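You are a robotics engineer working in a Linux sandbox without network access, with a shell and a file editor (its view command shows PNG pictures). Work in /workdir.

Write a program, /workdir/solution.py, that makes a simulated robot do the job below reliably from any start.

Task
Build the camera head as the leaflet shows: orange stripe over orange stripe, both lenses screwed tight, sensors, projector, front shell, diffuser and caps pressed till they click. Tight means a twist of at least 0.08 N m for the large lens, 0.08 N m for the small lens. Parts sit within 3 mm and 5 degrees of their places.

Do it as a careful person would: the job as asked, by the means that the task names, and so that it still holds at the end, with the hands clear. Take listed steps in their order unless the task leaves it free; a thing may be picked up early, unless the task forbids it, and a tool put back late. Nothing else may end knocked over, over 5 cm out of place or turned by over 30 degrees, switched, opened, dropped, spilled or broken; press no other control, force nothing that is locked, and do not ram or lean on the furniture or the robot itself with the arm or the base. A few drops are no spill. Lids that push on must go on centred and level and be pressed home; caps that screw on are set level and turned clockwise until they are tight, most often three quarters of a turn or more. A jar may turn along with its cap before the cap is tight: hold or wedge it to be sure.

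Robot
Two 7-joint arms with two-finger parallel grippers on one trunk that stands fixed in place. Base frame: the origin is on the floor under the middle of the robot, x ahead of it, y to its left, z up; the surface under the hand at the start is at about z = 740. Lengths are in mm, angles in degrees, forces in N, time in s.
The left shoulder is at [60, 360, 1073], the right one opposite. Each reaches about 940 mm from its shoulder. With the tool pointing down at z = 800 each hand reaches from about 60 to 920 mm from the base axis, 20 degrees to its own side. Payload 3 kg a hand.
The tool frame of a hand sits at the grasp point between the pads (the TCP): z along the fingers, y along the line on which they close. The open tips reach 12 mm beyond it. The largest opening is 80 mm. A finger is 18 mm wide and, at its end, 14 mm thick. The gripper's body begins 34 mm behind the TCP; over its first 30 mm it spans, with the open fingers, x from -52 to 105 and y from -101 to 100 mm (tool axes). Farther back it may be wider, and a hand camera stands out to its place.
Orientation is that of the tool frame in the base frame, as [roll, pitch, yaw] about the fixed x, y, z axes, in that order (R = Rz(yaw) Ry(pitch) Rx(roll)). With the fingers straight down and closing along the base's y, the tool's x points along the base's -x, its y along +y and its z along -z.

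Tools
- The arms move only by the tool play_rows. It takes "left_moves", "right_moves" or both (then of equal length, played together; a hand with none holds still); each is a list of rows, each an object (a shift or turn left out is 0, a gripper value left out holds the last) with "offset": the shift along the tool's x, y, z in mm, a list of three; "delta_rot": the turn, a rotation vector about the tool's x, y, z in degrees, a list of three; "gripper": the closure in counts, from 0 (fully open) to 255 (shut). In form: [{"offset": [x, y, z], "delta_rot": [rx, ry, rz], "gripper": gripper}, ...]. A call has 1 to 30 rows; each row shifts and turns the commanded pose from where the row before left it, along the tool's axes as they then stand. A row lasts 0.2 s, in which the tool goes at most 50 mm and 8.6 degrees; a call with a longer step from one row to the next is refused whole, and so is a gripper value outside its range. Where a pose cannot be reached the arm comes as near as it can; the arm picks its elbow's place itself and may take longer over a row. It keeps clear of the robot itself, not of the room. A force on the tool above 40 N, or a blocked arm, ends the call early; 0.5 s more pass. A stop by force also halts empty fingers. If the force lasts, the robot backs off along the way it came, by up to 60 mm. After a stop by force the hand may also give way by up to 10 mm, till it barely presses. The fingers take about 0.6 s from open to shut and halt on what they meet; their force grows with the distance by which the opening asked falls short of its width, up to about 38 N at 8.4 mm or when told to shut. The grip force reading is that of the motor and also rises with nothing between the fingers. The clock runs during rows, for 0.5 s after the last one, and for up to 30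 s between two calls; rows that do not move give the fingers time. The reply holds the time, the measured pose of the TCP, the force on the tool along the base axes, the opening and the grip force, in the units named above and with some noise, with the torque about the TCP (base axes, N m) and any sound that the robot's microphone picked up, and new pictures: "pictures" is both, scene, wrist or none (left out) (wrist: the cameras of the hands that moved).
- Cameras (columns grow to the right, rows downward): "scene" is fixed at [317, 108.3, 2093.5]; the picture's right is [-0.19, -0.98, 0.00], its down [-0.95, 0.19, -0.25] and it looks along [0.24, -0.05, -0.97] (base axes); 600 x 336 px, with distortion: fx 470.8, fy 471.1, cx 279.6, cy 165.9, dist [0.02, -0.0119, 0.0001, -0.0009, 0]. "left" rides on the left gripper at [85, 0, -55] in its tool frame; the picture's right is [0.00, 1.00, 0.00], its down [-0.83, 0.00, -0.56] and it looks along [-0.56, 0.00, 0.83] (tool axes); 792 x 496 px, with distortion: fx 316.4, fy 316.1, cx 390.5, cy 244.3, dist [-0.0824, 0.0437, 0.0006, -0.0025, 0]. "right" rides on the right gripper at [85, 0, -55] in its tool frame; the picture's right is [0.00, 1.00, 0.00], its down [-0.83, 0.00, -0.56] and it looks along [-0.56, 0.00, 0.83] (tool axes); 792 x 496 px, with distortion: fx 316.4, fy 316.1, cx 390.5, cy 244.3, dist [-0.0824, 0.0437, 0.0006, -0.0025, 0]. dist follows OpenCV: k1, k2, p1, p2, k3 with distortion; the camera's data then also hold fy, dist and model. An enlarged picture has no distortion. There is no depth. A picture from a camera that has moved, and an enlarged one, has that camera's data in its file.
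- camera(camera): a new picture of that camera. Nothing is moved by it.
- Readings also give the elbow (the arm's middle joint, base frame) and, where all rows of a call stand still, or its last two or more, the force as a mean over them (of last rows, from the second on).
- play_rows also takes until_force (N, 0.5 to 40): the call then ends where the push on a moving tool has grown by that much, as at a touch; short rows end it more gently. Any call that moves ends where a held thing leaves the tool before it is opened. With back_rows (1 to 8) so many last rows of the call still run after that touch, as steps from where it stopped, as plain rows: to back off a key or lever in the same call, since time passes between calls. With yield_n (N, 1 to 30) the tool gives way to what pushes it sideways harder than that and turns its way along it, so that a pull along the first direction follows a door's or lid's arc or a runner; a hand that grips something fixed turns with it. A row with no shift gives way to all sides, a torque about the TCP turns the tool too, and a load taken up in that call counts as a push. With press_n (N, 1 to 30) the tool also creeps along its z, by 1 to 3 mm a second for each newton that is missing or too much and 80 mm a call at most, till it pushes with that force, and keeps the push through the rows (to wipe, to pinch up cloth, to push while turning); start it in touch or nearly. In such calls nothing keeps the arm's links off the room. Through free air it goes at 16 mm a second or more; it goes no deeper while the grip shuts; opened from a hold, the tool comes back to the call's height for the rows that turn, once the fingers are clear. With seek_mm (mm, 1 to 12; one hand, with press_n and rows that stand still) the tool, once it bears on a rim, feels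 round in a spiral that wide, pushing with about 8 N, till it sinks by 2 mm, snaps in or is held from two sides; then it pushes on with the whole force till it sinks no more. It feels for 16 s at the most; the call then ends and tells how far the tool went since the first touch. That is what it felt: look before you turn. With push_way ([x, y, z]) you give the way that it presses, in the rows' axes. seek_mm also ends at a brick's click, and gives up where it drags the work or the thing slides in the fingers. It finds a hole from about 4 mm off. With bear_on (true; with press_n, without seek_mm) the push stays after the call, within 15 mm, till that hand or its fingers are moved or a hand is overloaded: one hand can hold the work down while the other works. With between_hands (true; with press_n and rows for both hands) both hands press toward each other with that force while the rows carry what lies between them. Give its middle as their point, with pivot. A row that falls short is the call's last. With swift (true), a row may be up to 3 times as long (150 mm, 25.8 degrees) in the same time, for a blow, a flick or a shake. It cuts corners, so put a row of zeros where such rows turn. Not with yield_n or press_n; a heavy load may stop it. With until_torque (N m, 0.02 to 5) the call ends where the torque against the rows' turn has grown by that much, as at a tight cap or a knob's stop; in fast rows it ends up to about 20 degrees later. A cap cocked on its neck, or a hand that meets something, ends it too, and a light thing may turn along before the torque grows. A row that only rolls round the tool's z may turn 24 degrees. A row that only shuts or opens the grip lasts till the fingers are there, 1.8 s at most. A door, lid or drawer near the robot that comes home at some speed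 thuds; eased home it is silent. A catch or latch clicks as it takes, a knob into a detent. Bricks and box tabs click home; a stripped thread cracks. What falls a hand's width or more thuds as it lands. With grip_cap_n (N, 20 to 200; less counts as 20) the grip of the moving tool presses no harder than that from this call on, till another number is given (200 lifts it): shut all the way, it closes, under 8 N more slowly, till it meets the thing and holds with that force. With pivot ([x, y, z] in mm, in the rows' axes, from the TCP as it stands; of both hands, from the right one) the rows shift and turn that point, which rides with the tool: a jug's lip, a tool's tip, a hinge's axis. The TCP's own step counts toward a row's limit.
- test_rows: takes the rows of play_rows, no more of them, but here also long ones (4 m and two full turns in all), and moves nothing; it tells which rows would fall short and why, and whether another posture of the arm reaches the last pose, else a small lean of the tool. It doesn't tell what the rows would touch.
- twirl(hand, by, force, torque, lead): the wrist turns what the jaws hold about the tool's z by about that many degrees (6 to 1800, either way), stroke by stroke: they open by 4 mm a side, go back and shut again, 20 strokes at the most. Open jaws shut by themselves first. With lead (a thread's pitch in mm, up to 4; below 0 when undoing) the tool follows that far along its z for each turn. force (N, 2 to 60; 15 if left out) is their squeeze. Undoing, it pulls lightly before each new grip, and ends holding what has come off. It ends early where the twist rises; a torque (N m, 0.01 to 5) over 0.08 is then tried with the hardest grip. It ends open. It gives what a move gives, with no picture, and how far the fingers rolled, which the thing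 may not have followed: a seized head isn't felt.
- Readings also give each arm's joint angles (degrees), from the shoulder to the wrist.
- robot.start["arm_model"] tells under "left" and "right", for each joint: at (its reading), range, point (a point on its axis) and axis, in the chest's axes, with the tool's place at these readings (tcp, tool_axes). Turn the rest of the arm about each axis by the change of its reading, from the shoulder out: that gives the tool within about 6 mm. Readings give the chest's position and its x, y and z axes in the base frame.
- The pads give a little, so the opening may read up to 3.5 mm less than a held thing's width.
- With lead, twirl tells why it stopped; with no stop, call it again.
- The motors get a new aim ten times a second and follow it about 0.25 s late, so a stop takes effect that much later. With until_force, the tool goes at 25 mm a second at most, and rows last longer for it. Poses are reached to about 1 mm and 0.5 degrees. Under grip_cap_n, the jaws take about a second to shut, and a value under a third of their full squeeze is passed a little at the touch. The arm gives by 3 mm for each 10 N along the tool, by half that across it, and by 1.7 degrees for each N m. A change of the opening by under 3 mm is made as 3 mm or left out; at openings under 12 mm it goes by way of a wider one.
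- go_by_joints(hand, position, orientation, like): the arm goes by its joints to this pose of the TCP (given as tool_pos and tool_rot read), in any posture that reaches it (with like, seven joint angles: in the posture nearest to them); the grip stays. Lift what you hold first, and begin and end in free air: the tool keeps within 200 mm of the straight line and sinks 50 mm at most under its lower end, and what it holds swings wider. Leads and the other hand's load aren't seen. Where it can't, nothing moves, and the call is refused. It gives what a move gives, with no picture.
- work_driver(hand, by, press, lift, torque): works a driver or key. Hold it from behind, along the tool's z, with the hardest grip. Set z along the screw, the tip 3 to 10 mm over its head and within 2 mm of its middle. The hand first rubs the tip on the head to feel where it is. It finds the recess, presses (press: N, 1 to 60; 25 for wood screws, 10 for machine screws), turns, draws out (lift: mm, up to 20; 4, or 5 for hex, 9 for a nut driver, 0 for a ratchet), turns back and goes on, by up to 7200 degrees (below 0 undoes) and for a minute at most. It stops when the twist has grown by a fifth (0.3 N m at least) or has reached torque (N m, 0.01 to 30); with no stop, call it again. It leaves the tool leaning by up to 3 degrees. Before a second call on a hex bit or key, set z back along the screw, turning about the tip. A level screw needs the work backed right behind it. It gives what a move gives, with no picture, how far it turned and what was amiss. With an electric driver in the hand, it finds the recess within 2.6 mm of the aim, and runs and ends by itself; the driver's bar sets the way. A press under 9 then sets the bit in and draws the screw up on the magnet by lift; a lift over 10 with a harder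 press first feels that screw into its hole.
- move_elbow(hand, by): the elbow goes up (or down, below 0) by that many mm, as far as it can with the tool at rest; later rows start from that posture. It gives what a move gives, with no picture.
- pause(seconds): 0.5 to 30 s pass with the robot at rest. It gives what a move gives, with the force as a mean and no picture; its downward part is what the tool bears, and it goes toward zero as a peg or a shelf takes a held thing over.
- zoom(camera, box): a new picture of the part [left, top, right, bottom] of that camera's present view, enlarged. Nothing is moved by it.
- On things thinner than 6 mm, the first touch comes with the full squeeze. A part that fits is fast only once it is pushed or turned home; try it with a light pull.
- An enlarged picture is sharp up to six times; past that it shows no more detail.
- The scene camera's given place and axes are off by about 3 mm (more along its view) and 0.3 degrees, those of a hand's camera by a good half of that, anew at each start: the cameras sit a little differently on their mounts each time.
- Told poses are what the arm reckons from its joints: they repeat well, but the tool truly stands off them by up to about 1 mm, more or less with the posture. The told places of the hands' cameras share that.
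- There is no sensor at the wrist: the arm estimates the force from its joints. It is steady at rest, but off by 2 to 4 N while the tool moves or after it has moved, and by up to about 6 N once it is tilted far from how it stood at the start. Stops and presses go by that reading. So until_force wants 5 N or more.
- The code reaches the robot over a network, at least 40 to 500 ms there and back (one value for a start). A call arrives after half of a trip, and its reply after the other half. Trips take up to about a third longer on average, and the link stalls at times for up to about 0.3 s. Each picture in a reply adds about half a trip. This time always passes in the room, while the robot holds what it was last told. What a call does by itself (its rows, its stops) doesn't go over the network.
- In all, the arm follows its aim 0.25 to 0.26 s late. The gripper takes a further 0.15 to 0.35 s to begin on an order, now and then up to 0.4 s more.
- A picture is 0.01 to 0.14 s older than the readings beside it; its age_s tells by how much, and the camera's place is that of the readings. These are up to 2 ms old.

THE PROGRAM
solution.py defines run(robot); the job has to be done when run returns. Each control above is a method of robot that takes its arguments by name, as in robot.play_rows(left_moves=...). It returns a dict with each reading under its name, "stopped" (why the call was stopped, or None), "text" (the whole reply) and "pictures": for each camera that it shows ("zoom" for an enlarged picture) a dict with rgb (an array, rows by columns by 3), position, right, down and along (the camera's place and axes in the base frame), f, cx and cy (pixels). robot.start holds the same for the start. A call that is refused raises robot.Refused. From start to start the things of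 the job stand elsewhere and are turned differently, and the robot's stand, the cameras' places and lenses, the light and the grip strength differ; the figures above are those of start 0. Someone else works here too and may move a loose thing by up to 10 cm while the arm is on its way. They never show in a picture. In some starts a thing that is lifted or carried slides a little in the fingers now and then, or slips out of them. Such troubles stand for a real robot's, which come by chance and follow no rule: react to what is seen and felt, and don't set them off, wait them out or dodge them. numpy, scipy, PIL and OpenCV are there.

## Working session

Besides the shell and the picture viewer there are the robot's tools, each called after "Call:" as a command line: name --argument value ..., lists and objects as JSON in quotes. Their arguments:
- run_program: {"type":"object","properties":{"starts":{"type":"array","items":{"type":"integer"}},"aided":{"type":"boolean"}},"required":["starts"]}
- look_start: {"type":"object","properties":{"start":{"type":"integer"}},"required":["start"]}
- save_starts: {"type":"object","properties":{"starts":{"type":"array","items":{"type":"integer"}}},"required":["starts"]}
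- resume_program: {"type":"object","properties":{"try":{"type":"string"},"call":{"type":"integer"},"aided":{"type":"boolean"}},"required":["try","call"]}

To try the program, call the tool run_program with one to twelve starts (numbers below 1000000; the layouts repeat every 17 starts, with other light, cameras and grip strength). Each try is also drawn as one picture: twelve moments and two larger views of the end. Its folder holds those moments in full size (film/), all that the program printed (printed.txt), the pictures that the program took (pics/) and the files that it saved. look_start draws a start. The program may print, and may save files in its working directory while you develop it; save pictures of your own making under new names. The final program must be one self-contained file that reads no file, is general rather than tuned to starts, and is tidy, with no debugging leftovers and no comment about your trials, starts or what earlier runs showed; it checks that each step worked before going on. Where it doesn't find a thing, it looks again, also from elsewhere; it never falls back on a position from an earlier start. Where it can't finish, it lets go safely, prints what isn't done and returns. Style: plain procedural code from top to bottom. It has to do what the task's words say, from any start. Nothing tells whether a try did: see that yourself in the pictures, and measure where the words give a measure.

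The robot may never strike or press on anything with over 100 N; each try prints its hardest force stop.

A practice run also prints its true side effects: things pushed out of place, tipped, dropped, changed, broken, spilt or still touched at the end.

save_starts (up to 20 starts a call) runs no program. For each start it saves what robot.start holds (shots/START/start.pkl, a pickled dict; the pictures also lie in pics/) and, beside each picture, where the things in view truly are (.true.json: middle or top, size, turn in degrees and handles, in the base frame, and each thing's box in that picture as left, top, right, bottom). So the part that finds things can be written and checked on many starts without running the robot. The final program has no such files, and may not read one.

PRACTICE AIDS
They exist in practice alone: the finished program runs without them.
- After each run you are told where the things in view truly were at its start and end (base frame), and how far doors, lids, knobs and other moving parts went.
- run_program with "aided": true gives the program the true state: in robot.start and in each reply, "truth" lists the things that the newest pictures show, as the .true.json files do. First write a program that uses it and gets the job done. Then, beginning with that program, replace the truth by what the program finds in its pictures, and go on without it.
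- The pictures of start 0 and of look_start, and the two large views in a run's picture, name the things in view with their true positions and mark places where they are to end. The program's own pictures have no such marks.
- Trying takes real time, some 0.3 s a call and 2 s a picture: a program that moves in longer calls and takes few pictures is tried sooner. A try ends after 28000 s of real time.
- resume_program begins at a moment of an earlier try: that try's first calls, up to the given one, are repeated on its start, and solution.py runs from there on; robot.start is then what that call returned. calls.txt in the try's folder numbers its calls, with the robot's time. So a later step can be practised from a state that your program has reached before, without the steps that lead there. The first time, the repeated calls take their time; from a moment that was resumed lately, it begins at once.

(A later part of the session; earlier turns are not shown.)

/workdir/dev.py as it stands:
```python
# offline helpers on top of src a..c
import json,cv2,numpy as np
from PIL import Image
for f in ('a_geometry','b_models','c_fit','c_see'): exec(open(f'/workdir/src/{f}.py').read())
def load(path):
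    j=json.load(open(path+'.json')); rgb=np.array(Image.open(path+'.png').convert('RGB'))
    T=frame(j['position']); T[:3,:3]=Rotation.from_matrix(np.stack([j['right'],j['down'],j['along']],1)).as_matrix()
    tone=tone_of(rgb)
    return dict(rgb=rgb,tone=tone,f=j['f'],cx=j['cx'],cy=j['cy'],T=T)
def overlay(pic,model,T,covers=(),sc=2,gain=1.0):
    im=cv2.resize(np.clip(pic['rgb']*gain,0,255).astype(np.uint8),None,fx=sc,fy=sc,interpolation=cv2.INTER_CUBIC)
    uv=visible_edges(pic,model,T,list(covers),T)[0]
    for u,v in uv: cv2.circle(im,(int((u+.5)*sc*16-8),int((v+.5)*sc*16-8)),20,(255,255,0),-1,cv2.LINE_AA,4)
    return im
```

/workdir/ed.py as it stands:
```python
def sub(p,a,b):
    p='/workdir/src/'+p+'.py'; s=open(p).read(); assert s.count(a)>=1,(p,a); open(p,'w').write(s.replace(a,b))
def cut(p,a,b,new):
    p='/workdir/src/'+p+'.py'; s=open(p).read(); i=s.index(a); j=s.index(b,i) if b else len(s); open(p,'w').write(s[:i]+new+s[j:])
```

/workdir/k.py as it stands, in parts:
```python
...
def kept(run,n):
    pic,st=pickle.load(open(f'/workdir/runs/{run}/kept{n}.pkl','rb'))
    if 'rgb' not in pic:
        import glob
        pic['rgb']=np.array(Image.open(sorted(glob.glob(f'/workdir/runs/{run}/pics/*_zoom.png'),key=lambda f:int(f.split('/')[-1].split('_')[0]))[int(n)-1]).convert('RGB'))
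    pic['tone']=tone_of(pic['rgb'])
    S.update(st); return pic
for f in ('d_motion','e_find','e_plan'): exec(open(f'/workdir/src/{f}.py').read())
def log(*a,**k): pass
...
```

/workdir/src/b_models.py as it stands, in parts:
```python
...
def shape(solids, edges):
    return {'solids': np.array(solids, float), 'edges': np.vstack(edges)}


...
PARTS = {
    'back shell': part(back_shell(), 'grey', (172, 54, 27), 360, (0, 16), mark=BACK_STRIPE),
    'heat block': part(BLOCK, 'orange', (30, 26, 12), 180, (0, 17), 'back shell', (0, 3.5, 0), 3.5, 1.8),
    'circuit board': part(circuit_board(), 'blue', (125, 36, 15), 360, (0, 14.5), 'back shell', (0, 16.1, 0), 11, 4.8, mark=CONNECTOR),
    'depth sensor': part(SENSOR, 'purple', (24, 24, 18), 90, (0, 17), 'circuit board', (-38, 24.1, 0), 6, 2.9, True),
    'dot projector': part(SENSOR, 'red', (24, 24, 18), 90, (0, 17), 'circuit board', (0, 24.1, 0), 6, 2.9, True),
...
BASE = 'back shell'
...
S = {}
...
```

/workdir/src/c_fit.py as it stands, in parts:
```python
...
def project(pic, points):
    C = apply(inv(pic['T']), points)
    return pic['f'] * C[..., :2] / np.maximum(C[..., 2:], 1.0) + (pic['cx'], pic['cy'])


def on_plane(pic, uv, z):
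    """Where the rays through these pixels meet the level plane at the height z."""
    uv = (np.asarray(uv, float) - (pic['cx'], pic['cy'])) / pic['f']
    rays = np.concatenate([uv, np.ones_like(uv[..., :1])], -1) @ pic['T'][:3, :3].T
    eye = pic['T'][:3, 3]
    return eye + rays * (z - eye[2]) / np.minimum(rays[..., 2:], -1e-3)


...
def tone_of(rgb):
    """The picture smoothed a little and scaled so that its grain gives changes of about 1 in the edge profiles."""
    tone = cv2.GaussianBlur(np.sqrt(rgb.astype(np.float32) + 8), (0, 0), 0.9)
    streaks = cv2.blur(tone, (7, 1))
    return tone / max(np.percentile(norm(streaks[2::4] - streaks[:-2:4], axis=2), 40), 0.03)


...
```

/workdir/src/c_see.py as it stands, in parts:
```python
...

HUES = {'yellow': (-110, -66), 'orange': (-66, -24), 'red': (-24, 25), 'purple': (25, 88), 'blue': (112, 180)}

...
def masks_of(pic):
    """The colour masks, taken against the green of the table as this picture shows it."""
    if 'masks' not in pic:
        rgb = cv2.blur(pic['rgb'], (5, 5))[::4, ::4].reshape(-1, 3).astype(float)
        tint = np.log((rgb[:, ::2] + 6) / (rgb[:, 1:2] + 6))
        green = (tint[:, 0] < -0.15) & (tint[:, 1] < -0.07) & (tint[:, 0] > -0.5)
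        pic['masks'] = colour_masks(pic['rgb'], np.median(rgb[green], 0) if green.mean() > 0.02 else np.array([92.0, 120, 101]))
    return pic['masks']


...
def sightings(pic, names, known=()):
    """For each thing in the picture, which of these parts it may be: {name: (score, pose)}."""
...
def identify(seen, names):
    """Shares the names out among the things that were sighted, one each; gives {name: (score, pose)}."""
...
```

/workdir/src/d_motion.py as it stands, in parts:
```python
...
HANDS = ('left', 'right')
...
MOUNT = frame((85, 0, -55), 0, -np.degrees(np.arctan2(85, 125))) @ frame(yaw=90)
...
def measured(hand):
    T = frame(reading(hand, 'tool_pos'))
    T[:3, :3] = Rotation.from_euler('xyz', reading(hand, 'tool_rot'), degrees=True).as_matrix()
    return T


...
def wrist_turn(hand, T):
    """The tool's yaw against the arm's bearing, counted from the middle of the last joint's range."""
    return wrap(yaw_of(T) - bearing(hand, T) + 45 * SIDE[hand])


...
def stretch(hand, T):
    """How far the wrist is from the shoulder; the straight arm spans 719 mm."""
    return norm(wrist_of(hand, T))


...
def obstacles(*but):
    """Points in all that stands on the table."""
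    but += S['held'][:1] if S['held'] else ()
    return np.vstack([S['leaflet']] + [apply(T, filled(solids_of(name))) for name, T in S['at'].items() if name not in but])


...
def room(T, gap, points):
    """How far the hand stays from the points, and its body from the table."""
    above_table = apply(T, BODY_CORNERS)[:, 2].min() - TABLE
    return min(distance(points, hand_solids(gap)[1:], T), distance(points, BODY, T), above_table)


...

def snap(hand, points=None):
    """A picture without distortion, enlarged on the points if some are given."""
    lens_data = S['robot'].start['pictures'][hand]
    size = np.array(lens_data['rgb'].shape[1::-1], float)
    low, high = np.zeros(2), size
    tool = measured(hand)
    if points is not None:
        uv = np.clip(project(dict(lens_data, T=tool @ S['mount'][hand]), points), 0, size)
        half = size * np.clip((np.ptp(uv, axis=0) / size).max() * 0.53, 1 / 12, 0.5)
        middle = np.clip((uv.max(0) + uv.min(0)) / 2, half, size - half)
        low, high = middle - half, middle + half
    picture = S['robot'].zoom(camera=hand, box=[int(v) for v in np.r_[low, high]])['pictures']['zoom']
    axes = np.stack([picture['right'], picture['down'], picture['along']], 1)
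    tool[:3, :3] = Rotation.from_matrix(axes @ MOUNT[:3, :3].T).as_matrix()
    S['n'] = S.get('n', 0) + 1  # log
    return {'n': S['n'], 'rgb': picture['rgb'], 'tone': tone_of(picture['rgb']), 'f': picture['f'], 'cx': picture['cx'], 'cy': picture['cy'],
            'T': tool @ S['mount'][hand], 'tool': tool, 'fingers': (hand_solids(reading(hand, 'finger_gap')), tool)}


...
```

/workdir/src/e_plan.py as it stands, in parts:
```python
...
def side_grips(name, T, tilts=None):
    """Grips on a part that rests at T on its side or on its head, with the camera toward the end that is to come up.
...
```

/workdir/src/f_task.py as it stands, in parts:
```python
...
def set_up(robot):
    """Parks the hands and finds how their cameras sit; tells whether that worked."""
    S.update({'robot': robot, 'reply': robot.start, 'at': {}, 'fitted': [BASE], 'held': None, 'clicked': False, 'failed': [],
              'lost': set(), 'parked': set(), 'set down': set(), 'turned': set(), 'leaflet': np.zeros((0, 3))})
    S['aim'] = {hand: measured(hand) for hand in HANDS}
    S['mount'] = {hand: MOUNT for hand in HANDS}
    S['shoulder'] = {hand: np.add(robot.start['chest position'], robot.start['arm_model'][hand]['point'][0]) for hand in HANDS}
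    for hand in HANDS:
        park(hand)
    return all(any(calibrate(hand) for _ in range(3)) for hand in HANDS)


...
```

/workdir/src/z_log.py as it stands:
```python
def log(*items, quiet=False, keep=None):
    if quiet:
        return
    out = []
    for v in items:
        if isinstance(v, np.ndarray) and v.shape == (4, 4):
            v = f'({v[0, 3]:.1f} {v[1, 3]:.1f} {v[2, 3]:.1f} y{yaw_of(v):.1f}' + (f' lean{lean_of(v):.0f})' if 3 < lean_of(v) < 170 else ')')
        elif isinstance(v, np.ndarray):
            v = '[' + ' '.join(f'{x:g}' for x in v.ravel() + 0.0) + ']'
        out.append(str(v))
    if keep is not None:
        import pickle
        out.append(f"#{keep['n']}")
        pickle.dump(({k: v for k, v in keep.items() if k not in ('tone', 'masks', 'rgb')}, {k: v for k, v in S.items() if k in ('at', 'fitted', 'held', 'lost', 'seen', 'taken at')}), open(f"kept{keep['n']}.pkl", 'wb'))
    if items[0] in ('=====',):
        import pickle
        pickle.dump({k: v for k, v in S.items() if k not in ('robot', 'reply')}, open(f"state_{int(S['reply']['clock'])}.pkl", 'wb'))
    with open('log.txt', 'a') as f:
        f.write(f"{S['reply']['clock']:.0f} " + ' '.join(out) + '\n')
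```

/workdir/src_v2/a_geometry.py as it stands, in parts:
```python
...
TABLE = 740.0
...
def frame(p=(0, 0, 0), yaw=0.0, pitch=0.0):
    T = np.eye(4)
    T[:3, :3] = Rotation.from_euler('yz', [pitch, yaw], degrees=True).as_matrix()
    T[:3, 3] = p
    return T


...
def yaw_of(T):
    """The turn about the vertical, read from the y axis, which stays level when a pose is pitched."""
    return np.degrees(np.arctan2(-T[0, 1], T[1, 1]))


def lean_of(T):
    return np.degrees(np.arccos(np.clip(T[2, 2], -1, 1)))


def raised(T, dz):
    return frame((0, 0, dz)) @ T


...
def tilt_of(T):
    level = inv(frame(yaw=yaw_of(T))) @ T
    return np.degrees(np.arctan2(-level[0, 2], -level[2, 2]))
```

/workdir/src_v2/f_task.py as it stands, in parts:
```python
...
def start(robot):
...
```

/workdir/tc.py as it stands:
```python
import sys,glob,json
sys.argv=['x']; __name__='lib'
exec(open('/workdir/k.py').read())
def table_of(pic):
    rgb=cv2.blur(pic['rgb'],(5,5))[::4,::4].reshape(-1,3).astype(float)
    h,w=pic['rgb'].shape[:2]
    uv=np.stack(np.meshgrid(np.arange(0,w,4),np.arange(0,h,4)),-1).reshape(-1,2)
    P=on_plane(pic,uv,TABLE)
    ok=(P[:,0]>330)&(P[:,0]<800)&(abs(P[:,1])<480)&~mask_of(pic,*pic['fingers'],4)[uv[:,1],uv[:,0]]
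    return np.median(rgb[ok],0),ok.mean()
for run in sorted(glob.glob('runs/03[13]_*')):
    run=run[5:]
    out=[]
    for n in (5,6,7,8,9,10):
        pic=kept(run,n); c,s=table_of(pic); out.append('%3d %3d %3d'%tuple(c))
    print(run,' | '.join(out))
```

```bash
cd /workdir && cat >> tc.py <<'EOF'
EOF
cat > tc2.py <<'EOF'
exec(open('tc.py').read().split('for run in')[0])
for n in range(5,18):
    pic=kept('033_start167',n); c,s=table_of(pic); print(n,c,round(s,2),pic['T'][:3,3].round())
ims=[np.array(Image.open(f'runs/033_start167/pics/000_{c}.png').convert('RGB')) for c in ('left','right','scene')]
ims+=[kept('033_start167',n)['rgb'] for n in (8,11,14)]
ims=[cv2.resize(i,(500,312)) for i in ims]
Image.fromarray(np.vstack([np.hstack(ims[:3]),np.hstack(ims[3:])])).save('pics/a.png')
EOF
python3 tc2.py
```

```text
5 [ 91. 114.  95.] 0.38 [ 690.  198. 1075.]
6 [ 83. 105.  87.] 0.43 [ 550.  329. 1075.]
7 [ 87. 111.  92.] 0.55 [ 400.  199. 1075.]
8 [112. 112.  82.] 0.39 [ 690. -200. 1072.]
9 [115. 114.  86.] 0.44 [ 549. -330. 1072.]
10 [ 99. 100.  73.] 0.56 [ 399. -201. 1072.]
11 [111. 112.  82.] 0.63 [ 560.  -61. 1073.]
12 [114. 115.  84.] 0.26 [ 699. -420. 1073.]
13 [107. 108.  80.] 0.32 [ 329. -400. 1073.]
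14 [ 84. 107.  89.] 0.45 [ 299.   59. 1075.]
15 [ 90. 114.  94.] 0.25 [ 700.  418. 1074.]
16 [ 87. 112.  92.] 0.31 [ 329.  398. 1074.]
17 [ 85. 107.  89.] 0.5 [ 657.   64. 1075.]
```

View /workdir/pics/a.png

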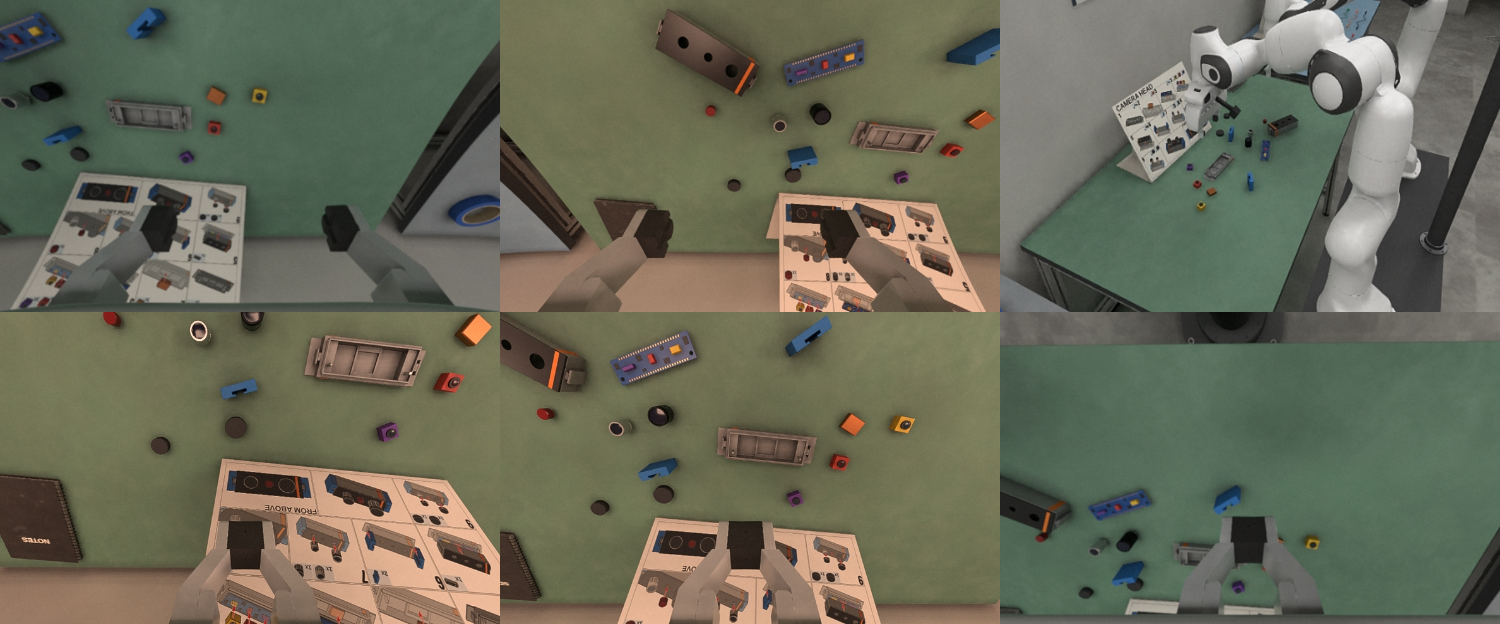

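Call:
save_starts --starts '[1000,1001,1002,1003,1004,1005,1006,1007,1008,1009,1010,1011,1012,1013,1014,1015,1016,1017,1018,1019]'

```text
shots/1000: start.pkl, pics/000_scene.true.json, pics/000_right.true.json, pics/000_left.true.json
shots/1001: start.pkl, pics/000_scene.true.json, pics/000_right.true.json, pics/000_left.true.json
shots/1002: start.pkl, pics/000_scene.true.json, pics/000_right.true.json, pics/000_left.true.json
shots/1003: start.pkl, pics/000_scene.true.json, pics/000_right.true.json, pics/000_left.true.json
shots/1004: start.pkl, pics/000_scene.true.json, pics/000_right.true.json, pics/000_left.true.json
shots/1005: start.pkl, pics/000_scene.true.json, pics/000_right.true.json, pics/000_left.true.json
shots/1006: start.pkl, pics/000_scene.true.json, pics/000_right.true.json, pics/000_left.true.json
shots/1007: start.pkl, pics/000_scene.true.json, pics/000_right.true.json, pics/000_left.true.json
shots/1008: start.pkl, pics/000_scene.true.json, pics/000_right.true.json, pics/000_left.true.json
shots/1009: start.pkl, pics/000_scene.true.json, pics/000_right.true.json, pics/000_left.true.json
shots/1010: start.pkl, pics/000_scene.true.json, pics/000_right.true.json, pics/000_left.true.json
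shots/1011: start.pkl, pics/000_scene.true.json, pics/000_right.true.json, pics/000_left.true.json
shots/1012: start.pkl, pics/000_scene.true.json, pics/000_right.true.json, pics/000_left.true.json
shots/1013: start.pkl, pics/000_scene.true.json, pics/000_right.true.json, pics/000_left.true.json
shots/1014: start.pkl, pics/000_scene.true.json, pics/000_right.true.json, pics/000_left.true.json
shots/1015: start.pkl, pics/000_scene.true.json, pics/000_right.true.json, pics/000_left.true.json
shots/1016: start.pkl, pics/000_scene.true.json, pics/000_right.true.json, pics/000_left.true.json
shots/1017: start.pkl, pics/000_scene.true.json, pics/000_right.true.json, pics/000_left.true.json
shots/1018: start.pkl, pics/000_scene.true.json, pics/000_right.true.json, pics/000_left.true.json
shots/1019: start.pkl, pics/000_scene.true.json, pics/000_right.true.json, pics/000_left.true.json
```

```bash
cd /workdir; ls shots/1000 shots/1000/pics
```

```text
shots/1000:
pics
start.pkl

shots/1000/pics:
000_left.json
000_left.png
000_left.true.json
000_right.json
000_right.png
000_right.true.json
000_scene.json
000_scene.png
000_scene.true.json
```

Call:
save_starts --starts '[1020,1021,1022,1023,1024,1025,1026,1027,1028,1029,1030,1031,1032,1033,1034,1035,1036,1037,1038,1039]'

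```text
shots/1020: start.pkl, pics/000_scene.true.json, pics/000_right.true.json, pics/000_left.true.json
shots/1021: start.pkl, pics/000_scene.true.json, pics/000_right.true.json, pics/000_left.true.json
shots/1022: start.pkl, pics/000_scene.true.json, pics/000_right.true.json, pics/000_left.true.json
shots/1023: start.pkl, pics/000_scene.true.json, pics/000_right.true.json, pics/000_left.true.json
shots/1024: start.pkl, pics/000_scene.true.json, pics/000_right.true.json, pics/000_left.true.json
shots/1025: start.pkl, pics/000_scene.true.json, pics/000_right.true.json, pics/000_left.true.json
shots/1026: start.pkl, pics/000_scene.true.json, pics/000_right.true.json, pics/000_left.true.json
shots/1027: start.pkl, pics/000_scene.true.json, pics/000_right.true.json, pics/000_left.true.json
shots/1028: start.pkl, pics/000_scene.true.json, pics/000_right.true.json, pics/000_left.true.json
shots/1029: start.pkl, pics/000_scene.true.json, pics/000_right.true.json, pics/000_left.true.json
shots/1030: start.pkl, pics/000_scene.true.json, pics/000_right.true.json, pics/000_left.true.json
shots/1031: start.pkl, pics/000_scene.true.json, pics/000_right.true.json, pics/000_left.true.json
shots/1032: start.pkl, pics/000_scene.true.json, pics/000_right.true.json, pics/000_left.true.json
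shots/1033: start.pkl, pics/000_scene.true.json, pics/000_right.true.json, pics/000_left.true.json
shots/1034: start.pkl, pics/000_scene.true.json, pics/000_right.true.json, pics/000_left.true.json
shots/1035: start.pkl, pics/000_scene.true.json, pics/000_right.true.json, pics/000_left.true.json
shots/1036: start.pkl, pics/000_scene.true.json, pics/000_right.true.json, pics/000_left.true.json
shots/1037: start.pkl, pics/000_scene.true.json, pics/000_right.true.json, pics/000_left.true.json
shots/1038: start.pkl, pics/000_scene.true.json, pics/000_right.true.json, pics/000_left.true.json
shots/1039: start.pkl, pics/000_scene.true.json, pics/000_right.true.json, pics/000_left.true.json
```

Call:
save_starts --starts '[1040,1041,1042,1043,1044,1045,1046,1047,1048,1049,1050,1051,1052,1053,1054,1055,1056,1057,1058,1059]'

```text
shots/1040: start.pkl, pics/000_scene.true.json, pics/000_right.true.json, pics/000_left.true.json
shots/1041: start.pkl, pics/000_scene.true.json, pics/000_right.true.json, pics/000_left.true.json
shots/1042: start.pkl, pics/000_scene.true.json, pics/000_right.true.json, pics/000_left.true.json
shots/1043: start.pkl, pics/000_scene.true.json, pics/000_right.true.json, pics/000_left.true.json
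shots/1044: start.pkl, pics/000_scene.true.json, pics/000_right.true.json, pics/000_left.true.json
shots/1045: start.pkl, pics/000_scene.true.json, pics/000_right.true.json, pics/000_left.true.json
shots/1046: start.pkl, pics/000_scene.true.json, pics/000_right.true.json, pics/000_left.true.json
shots/1047: start.pkl, pics/000_scene.true.json, pics/000_right.true.json, pics/000_left.true.json
shots/1048: start.pkl, pics/000_scene.true.json, pics/000_right.true.json, pics/000_left.true.json
shots/1049: start.pkl, pics/000_scene.true.json, pics/000_right.true.json, pics/000_left.true.json
shots/1050: start.pkl, pics/000_scene.true.json, pics/000_right.true.json, pics/000_left.true.json
shots/1051: start.pkl, pics/000_scene.true.json, pics/000_right.true.json, pics/000_left.true.json
shots/1052: start.pkl, pics/000_scene.true.json, pics/000_right.true.json, pics/000_left.true.json
shots/1053: start.pkl, pics/000_scene.true.json, pics/000_right.true.json, pics/000_left.true.json
shots/1054: start.pkl, pics/000_scene.true.json, pics/000_right.true.json, pics/000_left.true.json
shots/1055: start.pkl, pics/000_scene.true.json, pics/000_right.true.json, pics/000_left.true.json
shots/1056: start.pkl, pics/000_scene.true.json, pics/000_right.true.json, pics/000_left.true.json
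shots/1057: start.pkl, pics/000_scene.true.json, pics/000_right.true.json, pics/000_left.true.json
shots/1058: start.pkl, pics/000_scene.true.json, pics/000_right.true.json, pics/000_left.true.json
shots/1059: start.pkl, pics/000_scene.true.json, pics/000_right.true.json, pics/000_left.true.json
```

Call:
save_starts --starts '[1060,1061,1062,1063,1064,1065,1066,1067,1068,1069,1070,1071,1072,1073,1074,1075,1076,1077,1078,1079]'

```text
shots/1060: start.pkl, pics/000_scene.true.json, pics/000_right.true.json, pics/000_left.true.json
shots/1061: start.pkl, pics/000_scene.true.json, pics/000_right.true.json, pics/000_left.true.json
shots/1062: start.pkl, pics/000_scene.true.json, pics/000_right.true.json, pics/000_left.true.json
shots/1063: start.pkl, pics/000_scene.true.json, pics/000_right.true.json, pics/000_left.true.json
shots/1064: start.pkl, pics/000_scene.true.json, pics/000_right.true.json, pics/000_left.true.json
shots/1065: start.pkl, pics/000_scene.true.json, pics/000_right.true.json, pics/000_left.true.json
shots/1066: start.pkl, pics/000_scene.true.json, pics/000_right.true.json, pics/000_left.true.json
shots/1067: start.pkl, pics/000_scene.true.json, pics/000_right.true.json, pics/000_left.true.json
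shots/1068: start.pkl, pics/000_scene.true.json, pics/000_right.true.json, pics/000_left.true.json
shots/1069: start.pkl, pics/000_scene.true.json, pics/000_right.true.json, pics/000_left.true.json
shots/1070: start.pkl, pics/000_scene.true.json, pics/000_right.true.json, pics/000_left.true.json
shots/1071: start.pkl, pics/000_scene.true.json, pics/000_right.true.json, pics/000_left.true.json
shots/1072: start.pkl, pics/000_scene.true.json, pics/000_right.true.json, pics/000_left.true.json
shots/1073: start.pkl, pics/000_scene.true.json, pics/000_right.true.json, pics/000_left.true.json
shots/1074: start.pkl, pics/000_scene.true.json, pics/000_right.true.json, pics/000_left.true.json
shots/1075: start.pkl, pics/000_scene.true.json, pics/000_right.true.json, pics/000_left.true.json
shots/1076: start.pkl, pics/000_scene.true.json, pics/000_right.true.json, pics/000_left.true.json
shots/1077: start.pkl, pics/000_scene.true.json, pics/000_right.true.json, pics/000_left.true.json
shots/1078: start.pkl, pics/000_scene.true.json, pics/000_right.true.json, pics/000_left.true.json
shots/1079: start.pkl, pics/000_scene.true.json, pics/000_right.true.json, pics/000_left.true.json
```

```bash
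cd /workdir && cat > cams.py <<'EOF'
from dev import *
import glob,re
rows=[]
for d in sorted(glob.glob('shots/*/pics')+glob.glob('runs/0[23]*_start*/pics')):
    for c in ('left','right'):
        try: pic=load(f'{d}/000_{c}')
        except Exception: continue
        if pic['T'][2,3]<1000: continue
        h,w=pic['rgb'].shape[:2]
        uv=np.stack(np.meshgrid(np.arange(0,w,4),np.arange(0,h,4)),-1).reshape(-1,2)
        P=on_plane(pic,uv,TABLE); ok=(P[:,0]>330)&(P[:,0]<800)&(abs(P[:,1])<480)
        rgb=pic['rgb'][uv[:,1],uv[:,0]].astype(float); t=np.median(rgb[ok],0)
        g=pic['rgb'][...,1].astype(np.float32); hp=g-cv2.GaussianBlur(g,(0,0),2)
        noise=1.48*np.median(abs(hp[uv[ok,1],uv[ok,0]]))
        g1=cv2.GaussianBlur(g,(0,0),.6); g2=cv2.GaussianBlur(g,(0,0),2.5)
        gr=lambda a:np.percentile(np.hypot(cv2.Sobel(a,5,1,0),cv2.Sobel(a,5,0,1)),99.5)
        rows.append((d.split('/')[1],c,t[1],np.log(t[0]/t[1]),np.log(t[2]/t[1]),noise,gr(g1)/gr(g2),ok.mean()))
print(len(rows))
A=np.array([r[2:] for r in rows])
for k,n in enumerate(('G','R/G','B/G','noise','sharp','share')):
    o=np.argsort(A[:,k]); print(n,np.percentile(A[:,k],[5,50,95]).round(2))
    print('  lo',[(rows[i][0],rows[i][1][0],round(A[i,k],2)) for i in o[:6]]); print('  hi',[(rows[i][0],rows[i][1][0],round(A[i,k],2)) for i in o[::-1][:6]])
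EOF
python3 cams.py | sed 's/np.float64//g'
```

```text
282
G [101.05 118.5  140.  ]
  lo [('1051', 'r', (75.0)), ('033_start160', 'l', (82.0)), ('12', 'r', (89.0)), ('1006', 'r', (94.0)), ('1004', 'r', (95.0)), ('033_start156', 'r', (96.0))]
  hi [('1063', 'r', (151.0)), ('1027', 'l', (150.0)), ('8', 'l', (149.0)), ('1026', 'r', (148.0)), ('025_start124', 'l', (146.0)), ('1069', 'l', (146.0))]
R/G [-0.3  -0.26 -0.21]
  lo [('1028', 'l', (-0.38)), ('1013', 'l', (-0.35)), ('1024', 'l', (-0.34)), ('7', 'r', (-0.33)), ('1055', 'l', (-0.33)), ('1020', 'l', (-0.32))]
  hi [('033_start167', 'r', (0.0)), ('1033', 'l', (-0.17)), ('1052', 'r', (-0.19)), ('025_start128', 'r', (-0.19)), ('1064', 'l', (-0.19)), ('1025', 'l', (-0.2))]
B/G [-0.2  -0.17 -0.13]
  lo [('033_start167', 'r', (-0.3)), ('1031', 'l', (-0.23)), ('1025', 'l', (-0.23)), ('028_start139', 'l', (-0.23)), ('1029', 'r', (-0.23)), ('1033', 'l', (-0.22))]
  hi [('1057', 'l', (-0.08)), ('1028', 'l', (-0.1)), ('1057', 'r', (-0.1)), ('1074', 'r', (-0.1)), ('1054', 'r', (-0.1)), ('1013', 'l', (-0.11))]
noise [0.87 1.46 2.5 ]
  lo [('16', 'l', (0.77)), ('1055', 'r', (0.78)), ('1053', 'l', (0.79)), ('031_start145', 'r', (0.8)), ('1026', 'l', (0.81)), ('1012', 'l', (0.83))]
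  hi [('1034', 'r', (2.89)), ('1026', 'r', (2.81)), ('031_start140', 'r', (2.73)), ('025_start129', 'l', (2.73)), ('1040', 'r', (2.67)), ('1072', 'l', (2.66))]
sharp [1.94 2.25 2.55]
  lo [('1061', 'l', (1.79)), ('1', 'r', (1.87)), ('033_start156', 'l', (1.87)), ('1032', 'r', (1.87)), ('028_start142', 'r', (1.88)), ('033_start158', 'r', (1.89))]
  hi [('1041', 'l', (2.89)), ('025_start123', 'l', (2.81)), ('1004', 'r', (2.72)), ('025_start126', 'r', (2.69)), ('1015', 'r', (2.65)), ('1013', 'r', (2.6))]
share [0.36 0.47 0.62]
  lo [('1040', 'l', (0.26)), ('028_start139', 'l', (0.26)), ('1000', 'r', (0.33)), ('1015', 'r', (0.33)), ('1024', 'r', (0.34)), ('1034', 'r', (0.34))]
  hi [('1066', 'l', (0.7)), ('1050', 'l', (0.7)), ('3', 'l', (0.68)), ('027_start3', 'l', (0.68)), ('026_start3', 'l', (0.68)), ('1015', 'l', (0.67))]
```

```bash
cd /workdir && cat an.py; cat > drops.py <<'EOF'
import glob,re
for f in sorted(glob.glob('runs/0[123]*_start*/log.txt')):
    L=open(f).read().split('\n'); g=None; base=None
    for i,l in enumerate(L):
        if ' gripped ' in l: g=int(l.split()[0])
        m=re.search(r'(?:inspect|found) back shell \S+ \((\S+) (\S+)',l)
        if m: base=(float(m[1]),float(m[2]))
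        if 'DROPPED' in l:
            P=re.findall(r'\((\S+) (\S+) (\S+) y',l)
            name=re.search(r'DROPPED ([a-z ]+)',l)[1].strip()
            fo=[x for x in L[i:] if 'found '+name in x][:1]
            print(f.split('/')[1],name,int(l.split()[0])-(g or 0),'s',[(round(float(p[0])-base[0]),round(float(p[1])-base[1]),round(float(p[2]))) for p in P] if base else '', re.sub(r'^\d+ found '+name,'->',fo[0]) if fo else 'NOT FOUND', base)
EOF
python3 drops.py
```

```text
import sys,glob,re
for d in sorted(glob.glob(f'runs/{sys.argv[1]}_start*')):
    L=open(d+'/log.txt').read().split('\n'); step='survey'; out={}; grip=0
    for l in L:
        w=l.split()
        if len(w)<2: continue
        if w[1]=='=====': step=l.split('===== ')[1].split(' [')[0]; continue
        o=out.setdefault(step,{'g':0,'t':0,'x':[]})
        if w[1]=='gripped': o['g']+=1; grip=int(w[0])
        if w[1]=='touch': o['t']+=1
        if w[1]=='DROPPED': o['x'].append(f'DROP@{w[0]}(+{int(w[0])-grip}s)')
        if w[1] in('NOT','PUSH','ELBOW','wide','route','aside'): o['x'].append(w[1]+(w[2] if w[1] in('NOT','route') else '')+'@'+w[0])
        if w[1]=='SLID': 
            v=[float(x) for x in re.search(r'\[(.*?)\]',l)[1].split()]; o['x'].append(f'slid({v[0]:g},{v[2]:g},{v[4]:g})')
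        if w[1]=='stopped' and 'left the tool' not in l: o['x'].append('STOP@'+w[0])
        if w[1]=='found' and step!='survey': o['x'].append('refind@'+w[0])
    print(d[-3:],'; '.join(f"{s} g{o['g']} t{o['t']} "+' '.join(o['x'][:9]) for s,o in out.items() if o['x'] or o['g']>(2 if 'sensor' in s or 'proj' in s else 1) or o['t']>(4 if 'sensor' in s or 'proj' in s else 2)))
016_start112 dot projector 5 s [(-77, 61, 814)] -> 0.54 (713.5 201.1 740.0 y57.0) 6 (662.6, 60.3)
025_start123 circuit board 4 s [(-99, 219, 823), (-112, 330, 780)] -> 0.85 (509.9 96.0 740.0 y-155.4) 1 (616.0, -165.6)
025_start124 first bumper 73 s [(-97, 71, 809), (16, 74, 847)] -> 0.91 (550.8 13.3 748.0 y-99.1 lean90) 1 (636.5, -112.7)
025_start124 second bumper 5 s [(-51, 26, 862), (-98, 77, 803)] -> 0.9 (575.9 -78.8 740.0 y-173.8) 1 (635.7, -115.1)
025_start124 small lens 1 s [(-76, 154, 788), (-76, 154, 763)] -> 0.88 (559.5 41.1 740.0 y0.0) 1 (635.4, -113.0)
025_start129 heat block 3 s [(13, 298, 815), (-2, 413, 783)] -> 0.9 (694.6 359.0 740.0 y59.4) 1 (662.7, 60.3)
025_start129 small lens 5 s [(-142, -60, 783), (-106, -26, 779)] -> 0.69 (522.3 8.3 740.0 y-0.0) 1 (662.5, 59.6)
026_start3 diffuser 0 s [(198, -202, 760), (198, -203, 761)] NOT FOUND (541.5, -85.2)
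027_start3 small lens 0 s [(140, -216, 761), (140, -217, 761)] NOT FOUND (541.3, -85.1)
031_start136 large lens 3 s [(-86, -92, 874), (-86, -93, 793)] -> 0.58 (694.3 -120.2 740.0 y0.0) 5 (718.4, 29.6)
031_start140 first bumper 6 s [(10, 102, 860), (32, 452, 802)] -> 0.87 (699.7 12.9 740.0 y121.9) 1 (616.5, -165.0)
031_start141 circuit board 5 s [(-83, 25, 823), (-260, 213, 781)] NOT FOUND (636.5, -111.9)
031_start144 colour sensor 3 s [(95, 206, 833), (134, 282, 782)] -> 0.73 (711.6 281.1 740.0 y70.4) 1 (595.8, 37.9)
031_start145 front shell 2 s [(-130, -123, 791), (-130, -123, 766)] -> 0.77 (489.9 -180.7 740.0 y-107.3) 1 (619.6, -57.5)
031_start145 small lens 5 s [(-88, -158, 817), (32, -163, 786)] -> 0.66 (552.6 -270.9 740.0 y0.0) 3 (620.2, -56.7)
031_start145 small lens 6 s [(-106, 32, 790), (-134, 37, 786)] -> 0.71 (521.8 -21.7 740.0 y0.0) 1 (620.2, -56.7)
031_start145 large lens 2 s [(113, 16, 793), (113, 16, 768)] -> 0.74 (735.2 -41.8 740.0 y0.0) 1 (620.2, -56.8)
031_start152 diffuser 4 s [(18, -208, 870), (1, -306, 784)] -> 0.71 (684.5 -283.4 740.0 y0.0) 1 (688.7, -34.5)
033_start158 circuit board 14 s [(1, 0, 783), (-1, 0, 798)] NOT FOUND (634.7, -112.1)
033_start159 depth sensor 4 s [(-48, 66, 820), (-100, 42, 782)] -> 0.86 (614.1 -25.0 740.0 y27.1) 1 (679.7, -81.9)
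033_start159 first bumper 5 s [(-6, 145, 861), (-16, 327, 802)] -> 0.87 (673.2 114.9 740.0 y112.1) 1 (681.2, -81.7)
033_start159 large cap 4 s [(83, -52, 867), (121, -137, 778)] -> 0.83 (777.8 -179.4 740.0 y-0.0) 1 (680.6, -82.9)
033_start160 front shell 2 s [(-34, -211, 792), (-34, -211, 767)] -> 0.84 (574.8 -341.4 740.0 y-98.6) 1 (609.1, -130.0)
033_start163 depth sensor 4 s [(107, 11, 820), (107, 12, 783)] -> 0.88 (769.5 71.0 740.0 y10.7) 1 (662.4, 59.4)
033_start163 small lens 5 s [(-105, -3, 805), (-104, 2, 786)] -> 0.73 (525.7 61.5 740.0 y0.0) 1 (659.5, 59.8)
033_start163 large lens 5 s [(-56, -160, 875), (-61, -176, 792)] -> 0.8 (481.8 -192.8 755.0 y150.2 lean90) 1 (660.2, 61.3)
033_start166 large lens 2 s [(126, -114, 872), (127, -114, 792)] -> 0.66 (735.1 -236.4 755.0 y68.7 lean90) 3 (588.8, -137.2)
```

```bash
cd /workdir && grep -n -A14 -B10 DROPPED runs/033_start158/log.txt | cut -c1-190 | head -60; echo; grep -n -A40 -B6 DROPPED runs/033_start166/log.txt | cut -c1-170 | head -80; cat x_tight.py
```

```text
46-109 inspect circuit board 0.95 (376.9 101.2 740.0 y-81.6) [-1.1 1.4 0.3] #23
47-114 at grip True [-0.06 -0.05 0.37] #24
48-117 gripped 35.3 30.9
49-117 in hand 0.9 0.89 [-0.58 0.09 0.06] #25
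50-123 inspect back shell 0.83 (635.4 -112.3 740.0 y-102.0) [-0.3 0.4 0.1] #26
51-125 inspect back shell 0.76 (634.7 -112.1 740.0 y-102.3) [0 -0.7 -0.3] #27
52-125 seat 0.83 [0.23 0.37 0.52 0.16] #27
53-128 in hand 0.82 0.82 [-0.57 0.1 0.13] #28
54-129 stopped stopped in row 3 (right hand): the held thing left the tool; the commanded pose is now the measured one
55-131 touch (0.0, 0.0) 11.55 [0.34 -0.15] [0.34 -0.25] [1 0.2 0.2] False
56:131 DROPPED circuit board 0.0 (635.5 -112.2 783.0 y77.8) (634.0 -111.7 797.9 y77.8)
57-139 look 564.75 -111.95 #29
58-147 look 604.75 18.049999999999997 #30
59-155 look 604.75 -241.95 #31
60-163 look 690 200 #32
61-166 look 550 330 #33
62-169 look 400 200 #34
63-176 look 690 -200 #35
64-179 look 550 -330 #36
65-182 look 400 -200 #37
66-186 look 560 -60 #38
67-189 look 700 -420 #39
68-193 look 330 -400 #40
69-199 look 300 60 #41
70-204 look 700 420 #42

163-564 any rest 0.76 0.77 (716.2 -250.7 740.0 y0.0)
164-564 inspect large lens 0.76 (716.2 -250.7 740.0 y0.0) [-1.2 -0.7 0] #82
165-571 at grip True [-0.03 -0.05 0.24] #83
166-574 gripped 29.2 43.7
167-574 in hand 0.86 0.87 [0.08 -0.09 -0.28] #84
168-576 stopped stopped in row 4 (right hand): the held thing left the tool; the commanded pose is now the measured one
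169:576 DROPPED large lens 0.0 (715.2 -250.8 871.6 y-60.1) (716.0 -250.9 792.3 y-60.1)
170-584 look 645.6 -250.85000000000002 #85
171-586 look 685.6 -120.85000000000002 #86
172-590 look 685.6 -380.85 #87
173-590 found large lens 0.66 (735.1 -236.4 755.0 y68.7 lean90) 3
174-590 plan large lens True inf left (-180, 55)
175-590 aside large cap 1.7
176-594 inspect large cap 0.86 (684.3 -305.8 740.0 y-0.0) [-0.2 0.1 0] #88
177-599 at grip True [-0.01 0.02 0.16] #89
178-602 gripped 34.8 43.7
179-602 in hand 0.97 0.98 [0 -0.23 0.1] #90
180-603 set down large cap (540.0 -40.0 740.0 y-25.0)
181-608 in hand 0.97 0.97 [-0.05 -0.21 0.04] #91
182-614 plan large lens True inf left (-180, 55)
183-614 aside small cap 5.0
184-619 inspect small cap 0.99 (754.1 -359.6 740.0 y0.0) [-0.1 0.4 0] #92
185-624 at grip True [0.05 -0.1 0.13] #93
186-627 gripped 28.9 43.7
187-627 in hand 0.96 0.96 [-0.1 -0.2 0.27] #94
188-628 set down small cap (480.0 -120.0 740.0 y-50.0)
189-634 in hand 0.97 0.97 [-0.18 -0.17 0.38] #95
190-641 plan large lens True inf left (-180, 55)
import numpy as np
def run(robot):
    def show(tag, r):
        t = {}
        for item in r.get('truth') or []:
            t[item.get('name')] = item
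        def turn(n):
            it = t.get(n)
            return None if it is None else [it.get(k) for k in it if 'turn' in k or 'yaw' in k]
        print(tag, 'yaw', r['right_tool_rot'][2], 'z', r['right_tool_pos'][2], 'F', r['right_force'], 'M', r['right_moment'], 'lens', turn('large lens'), 'shell', turn('camera front shell'), r['stopped'])

    r = robot.camera(camera='right')
    print([i for i in r['truth'] if 'large lens' == i.get('name')])

    r = robot.play_rows(right_moves=[{'gripper': 255}, {}, {}, {}], pictures='wrist'); show('shut', r)
    for k in range(4):
        r = robot.play_rows(right_moves=[{'delta_rot': [0, 0, 1.0]}, {}, {}, {}], pictures='wrist'); show('free cw', r)
    r = robot.play_rows(right_moves=[{'offset': [0, 0, 2.5]}, {'offset': [0, 0, 2.5]}, {}, {}, {}], pictures='wrist'); show('pressed', r)
    for k in range(5):
        r = robot.play_rows(right_moves=[{'delta_rot': [0, 0, 1.0]}, {}, {}, {}], pictures='wrist'); show('pressed cw', r)
    for k in range(14):
        r = robot.play_rows(right_moves=[{'delta_rot': [0, 0, -1.0 if k < 8 else -3]}, {}, {}, {}], pictures='wrist'); show('pressed ccw', r)
```

```bash
cd /workdir && ls runs/033_start166 | grep state; cat > t166.py <<'EOF'
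import sys,glob
sys.argv=['x']; __name__='lib'
exec(open('/workdir/k.py').read())
st=sorted(glob.glob('runs/033_start166/state_*.pkl'),key=lambda f:int(f.split('_')[-1][:-4]))[-1]
S.update(pickle.load(open(st,'rb'))); print(st)
kept('033_start166',95); S['held']=None
name='large lens'; T=S['at'][name]; print(T.round(2))
pts=obstacles(name)
for label,grips in (('up',side_grips(name,T)),('fetch',side_grips(name,T,(0,-10,10,-20,20,30)))):
  for G in grips:
    for flip in (0,180):
      P=T@G
      if flip: P=frame(P[:3,3])@frame(yaw=180)@frame(-P[:3,3])@P
      print(label,flip,round(yaw_of(P)),round(tilt_of(P)),P[:3,3].round(),'room',round(room(P,39,pts),1),'leaf',round(room(P,39,S['leaflet']),1),[(h,round(stretch(h,P)),round(stretch(h,raised(P,50))),round(wrist_turn(h,P))) for h in HANDS])
print(S['leaflet'][[0,44]])
EOF
python3 t166.py
```

```text
state_105.pkl
state_138.pkl
state_171.pkl
state_280.pkl
state_319.pkl
state_363.pkl
state_404.pkl
state_43.pkl
state_558.pkl
state_74.pkl
runs/033_start166/state_558.pkl
[[ 0.0000e+00 -9.3000e-01  3.6000e-01  7.3511e+02]
 [ 0.0000e+00  3.6000e-01  9.3000e-01 -2.3643e+02]
 [-1.0000e+00 -0.0000e+00  0.0000e+00  7.5500e+02]
 [ 0.0000e+00  0.0000e+00  0.0000e+00  1.0000e+00]]
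up 0 -111 -35 [ 743. -217.  761.] room 0.0 leaf 0.0 [('left', 789, 782, -26), ('right', 696, 690, -168)]
up 180 69 -35 [ 743. -217.  761.] room 0.0 leaf 0.0 [('left', 863, 857, 154), ('right', 577, 565, 12)]
fetch 0 -111 0 [ 742. -220.  756.] room 0.0 leaf 0.0 [('left', 814, 809, -26), ('right', 618, 611, -168)]
fetch 180 69 0 [ 742. -220.  756.] room 0.0 leaf 0.0 [('left', 814, 809, 154), ('right', 618, 611, 12)]
fetch 0 -111 -10 [ 742. -220.  756.] room 0.0 leaf 0.0 [('left', 804, 799, -26), ('right', 637, 631, -168)]
fetch 180 69 -10 [ 742. -220.  756.] room 0.0 leaf 0.0 [('left', 826, 821, 154), ('right', 602, 594, 12)]
fetch 0 -111 10 [ 742. -220.  756.] room 0.0 leaf 0.0 [('left', 826, 821, -26), ('right', 602, 594, -168)]
fetch 180 69 10 [ 742. -220.  756.] room 0.0 leaf 0.0 [('left', 804, 799, 154), ('right', 637, 631, 12)]
fetch 0 -111 -20 [ 742. -220.  756.] room 0.0 leaf 0.0 [('left', 797, 790, -26), ('right', 659, 653, -168)]
fetch 180 69 -20 [ 742. -220.  756.] room 0.0 leaf 0.0 [('left', 840, 835, 154), ('right', 589, 580, 12)]
fetch 0 -111 20 [ 742. -220.  756.] room 0.0 leaf 0.0 [('left', 840, 835, -26), ('right', 589, 580, -168)]
fetch 180 69 20 [ 742. -220.  756.] room 0.0 leaf 0.0 [('left', 797, 790, 154), ('right', 659, 653, 12)]
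fetch 0 -111 30 [ 742. -220.  757.] room 0.0 leaf 0.0 [('left', 856, 851, -26), ('right', 580, 569, -168)]
fetch 180 69 30 [ 742. -220.  757.] room 0.0 leaf 0.0 [('left', 792, 785, 154), ('right', 683, 677, 12)]
[[ 787.17225081 -346.17170456  740.        ]
 [ 884.87960855   77.04535823  740.        ]]
```

```bash
cd /workdir && cp -r src src_v3 && cat > e1.py <<'EOF'
from ed import *
# white balance
sub('d_motion','''def snap(hand, points=None):''','''def white_balance(hand):
    """The gains that take the camera's colour cast out, from the table's green in its first picture."""
    pic = dict(S['robot'].start['pictures'][hand], T=measured(hand) @ MOUNT)
    uv = project(pic, [(x, y, TABLE) for x in range(340, 800, 10) for y in range(-480, 481, 10)]).astype(int)
    uv = uv[((uv >= 0) & (uv < pic['rgb'].shape[1::-1])).all(1)]
    gains = TABLE_GREEN / np.median(pic['rgb'][uv[:, 1], uv[:, 0]], 0)
    return gains / gains[1]


def snap(hand, points=None):''')
sub('d_motion',"""    return {'n': S['n'], 'rgb': picture['rgb'], 'tone': tone_of(picture['rgb']), 'f': picture['f'], 'cx': picture['cx'], 'cy': picture['cy'],
""","""    rgb = (picture['rgb'] * S['balance'][hand]).astype(np.float32)
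    return {'n': S['n'], 'hand': hand, 'rgb': rgb, 'tone': tone_of(rgb), 'f': picture['f'], 'cx': picture['cx'], 'cy': picture['cy'],
""")
sub('c_see',"HUES = {","TABLE_GREEN = np.array([92.0, 120.0, 101.0])\nHUES = {")
sub('c_see',"else np.array([92.0, 120, 101]))","else TABLE_GREEN)")
sub('f_task',"""    S['mount'] = {hand: MOUNT for hand in HANDS}
""","""    S['mount'] = {hand: MOUNT for hand in HANDS}
    S['balance'] = {hand: white_balance(hand) for hand in HANDS}
""")
sub('z_log',"('at', 'fitted',","('balance', 'at', 'fitted',")
EOF
python3 e1.py && python3 - <<'EOF'
s=open('/workdir/k.py').read()
s=s.replace("    pic['tone']=tone_of(pic['rgb'])","    if 'hand' in pic: pic['rgb']=np.clip(pic['rgb']*st['balance'][pic['hand']],0,255).astype(np.uint8)\n    pic['tone']=tone_of(pic['rgb'])")
open('/workdir/k.py','w').write(s)
EOF
cat > t167.py <<'EOF'
import sys
sys.argv=['x']; __name__='lib'
exec(open('/workdir/k.py').read())
S['fitted']=[BASE]
seen=[]
for n in range(5,11):
    pic=kept('033_start167',n)
    if n>7: pic['rgb']=(pic['rgb']*np.array([92/120,1,101/120])/np.array([1,1,.74])).astype(np.float32); pic['tone']=tone_of(pic['rgb'])
    seen+=sightings(pic,list(PARTS))
for k,(s,T) in identify(seen,list(PARTS)).items(): print(k,round(s,2),T[:3,3].round(),round(yaw_of(T)),round(lean_of(T)))
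EOF
python3 t167.py; tail -22 runs/033_start166/calls.txt | cut -c1-200 | head -5; python3 -c "
import json;print(json.load(open('/workdir/shots/1000/pics/000_right.true.json')))" | cut -c1-1200
```

```text
heat block 0.89 [616. 119. 740.] 60 0
colour sensor 0.77 [614. 200. 740.] 80 0
back shell 0.87 [655. -22. 740.] 84 0
dot projector 0.86 [683. 110. 740.] 80 0
depth sensor 0.9 [759.  38. 740.] 25 0
first bumper 0.88 [495.  24. 740.] -146 0
small lens 0.69 [ 621. -260.  740.] 0 0
second bumper 0.87 [ 691. -210.  740.] -165 0
large cap 0.88 [ 751. -217.  740.] 0 0
small cap 0.85 [ 784. -349.  740.] 0 0
circuit board 0.86 [ 520. -196.  740.] 108 0
large lens 0.8 [ 599. -192.  740.] 0 0
diffuser 0.81 [ 599. -383.  740.] 0 0
front shell 0.85 [ 507. -374.  740.] -121 0
340 610.7 s play_rows
341 611.5 s play_rows
342 612.6 s play_rows
343 614.4 s play_rows
344 615.3 s play_rows
{'time_s': 0.0, 'things': [{'name': 'camera back shell', 'centre': [655.0, -22.0, 753.0], 'size': [172.0, 54.0, 27.0], 'yaw': 84.0, 'tilt': 0, 'foot_top_z': [740.0, 767.0], 'box': [599, 180, 737, 228]}, {'name': 'copper heat block', 'centre': [616.0, 119.0, 746.0], 'size': [30.0, 26.0, 12.0], 'yaw': 60.0, 'tilt': 0, 'foot_top_z': [740.0, 752.0], 'box': [775, 160, 806, 191]}, {'name': 'circuit board', 'centre': [520.0, -196.0, 747.0], 'size': [125.0, 36.0, 15.0], 'yaw': 108.0, 'tilt': 0, 'foot_top_z': [740.0, 755.0], 'box': [517, 59, 638, 132]}, {'name': 'end bumper', 'centre': [691.0, -210.0, 762.0], 'size': [16.0, 50.0, 44.0], 'yaw': -166.0, 'tilt': 0, 'foot_top_z': [740.0, 784.0], 'box': [511, 217, 559, 249]}, {'name': 'end bumper', 'centre': [495.0, 24.0, 762.0], 'size': [16.0, 50.0, 44.0], 'yaw': -146.0, 'tilt': 0, 'foot_top_z': [740.0, 784.0], 'box': [758, 47, 817, 96]}, {'name': 'depth sensor',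 'centre': [760.0, 38.0, 749.0], 'size': [24.0, 24.0, 18.0], 'yaw': -65.0, 'tilt': 0, 'foot_top_z': [740.0, 758.0], 'box': [660, 254, 684, 275]}, {'name': 'dot projector', 'centre': [683.0, 110.0, 749.0], 'size': [24.0, 24.0, 18.0], 'yaw': -101.0, 'tilt': 0, 'foot_top_z': [740.0, 758.0]
```

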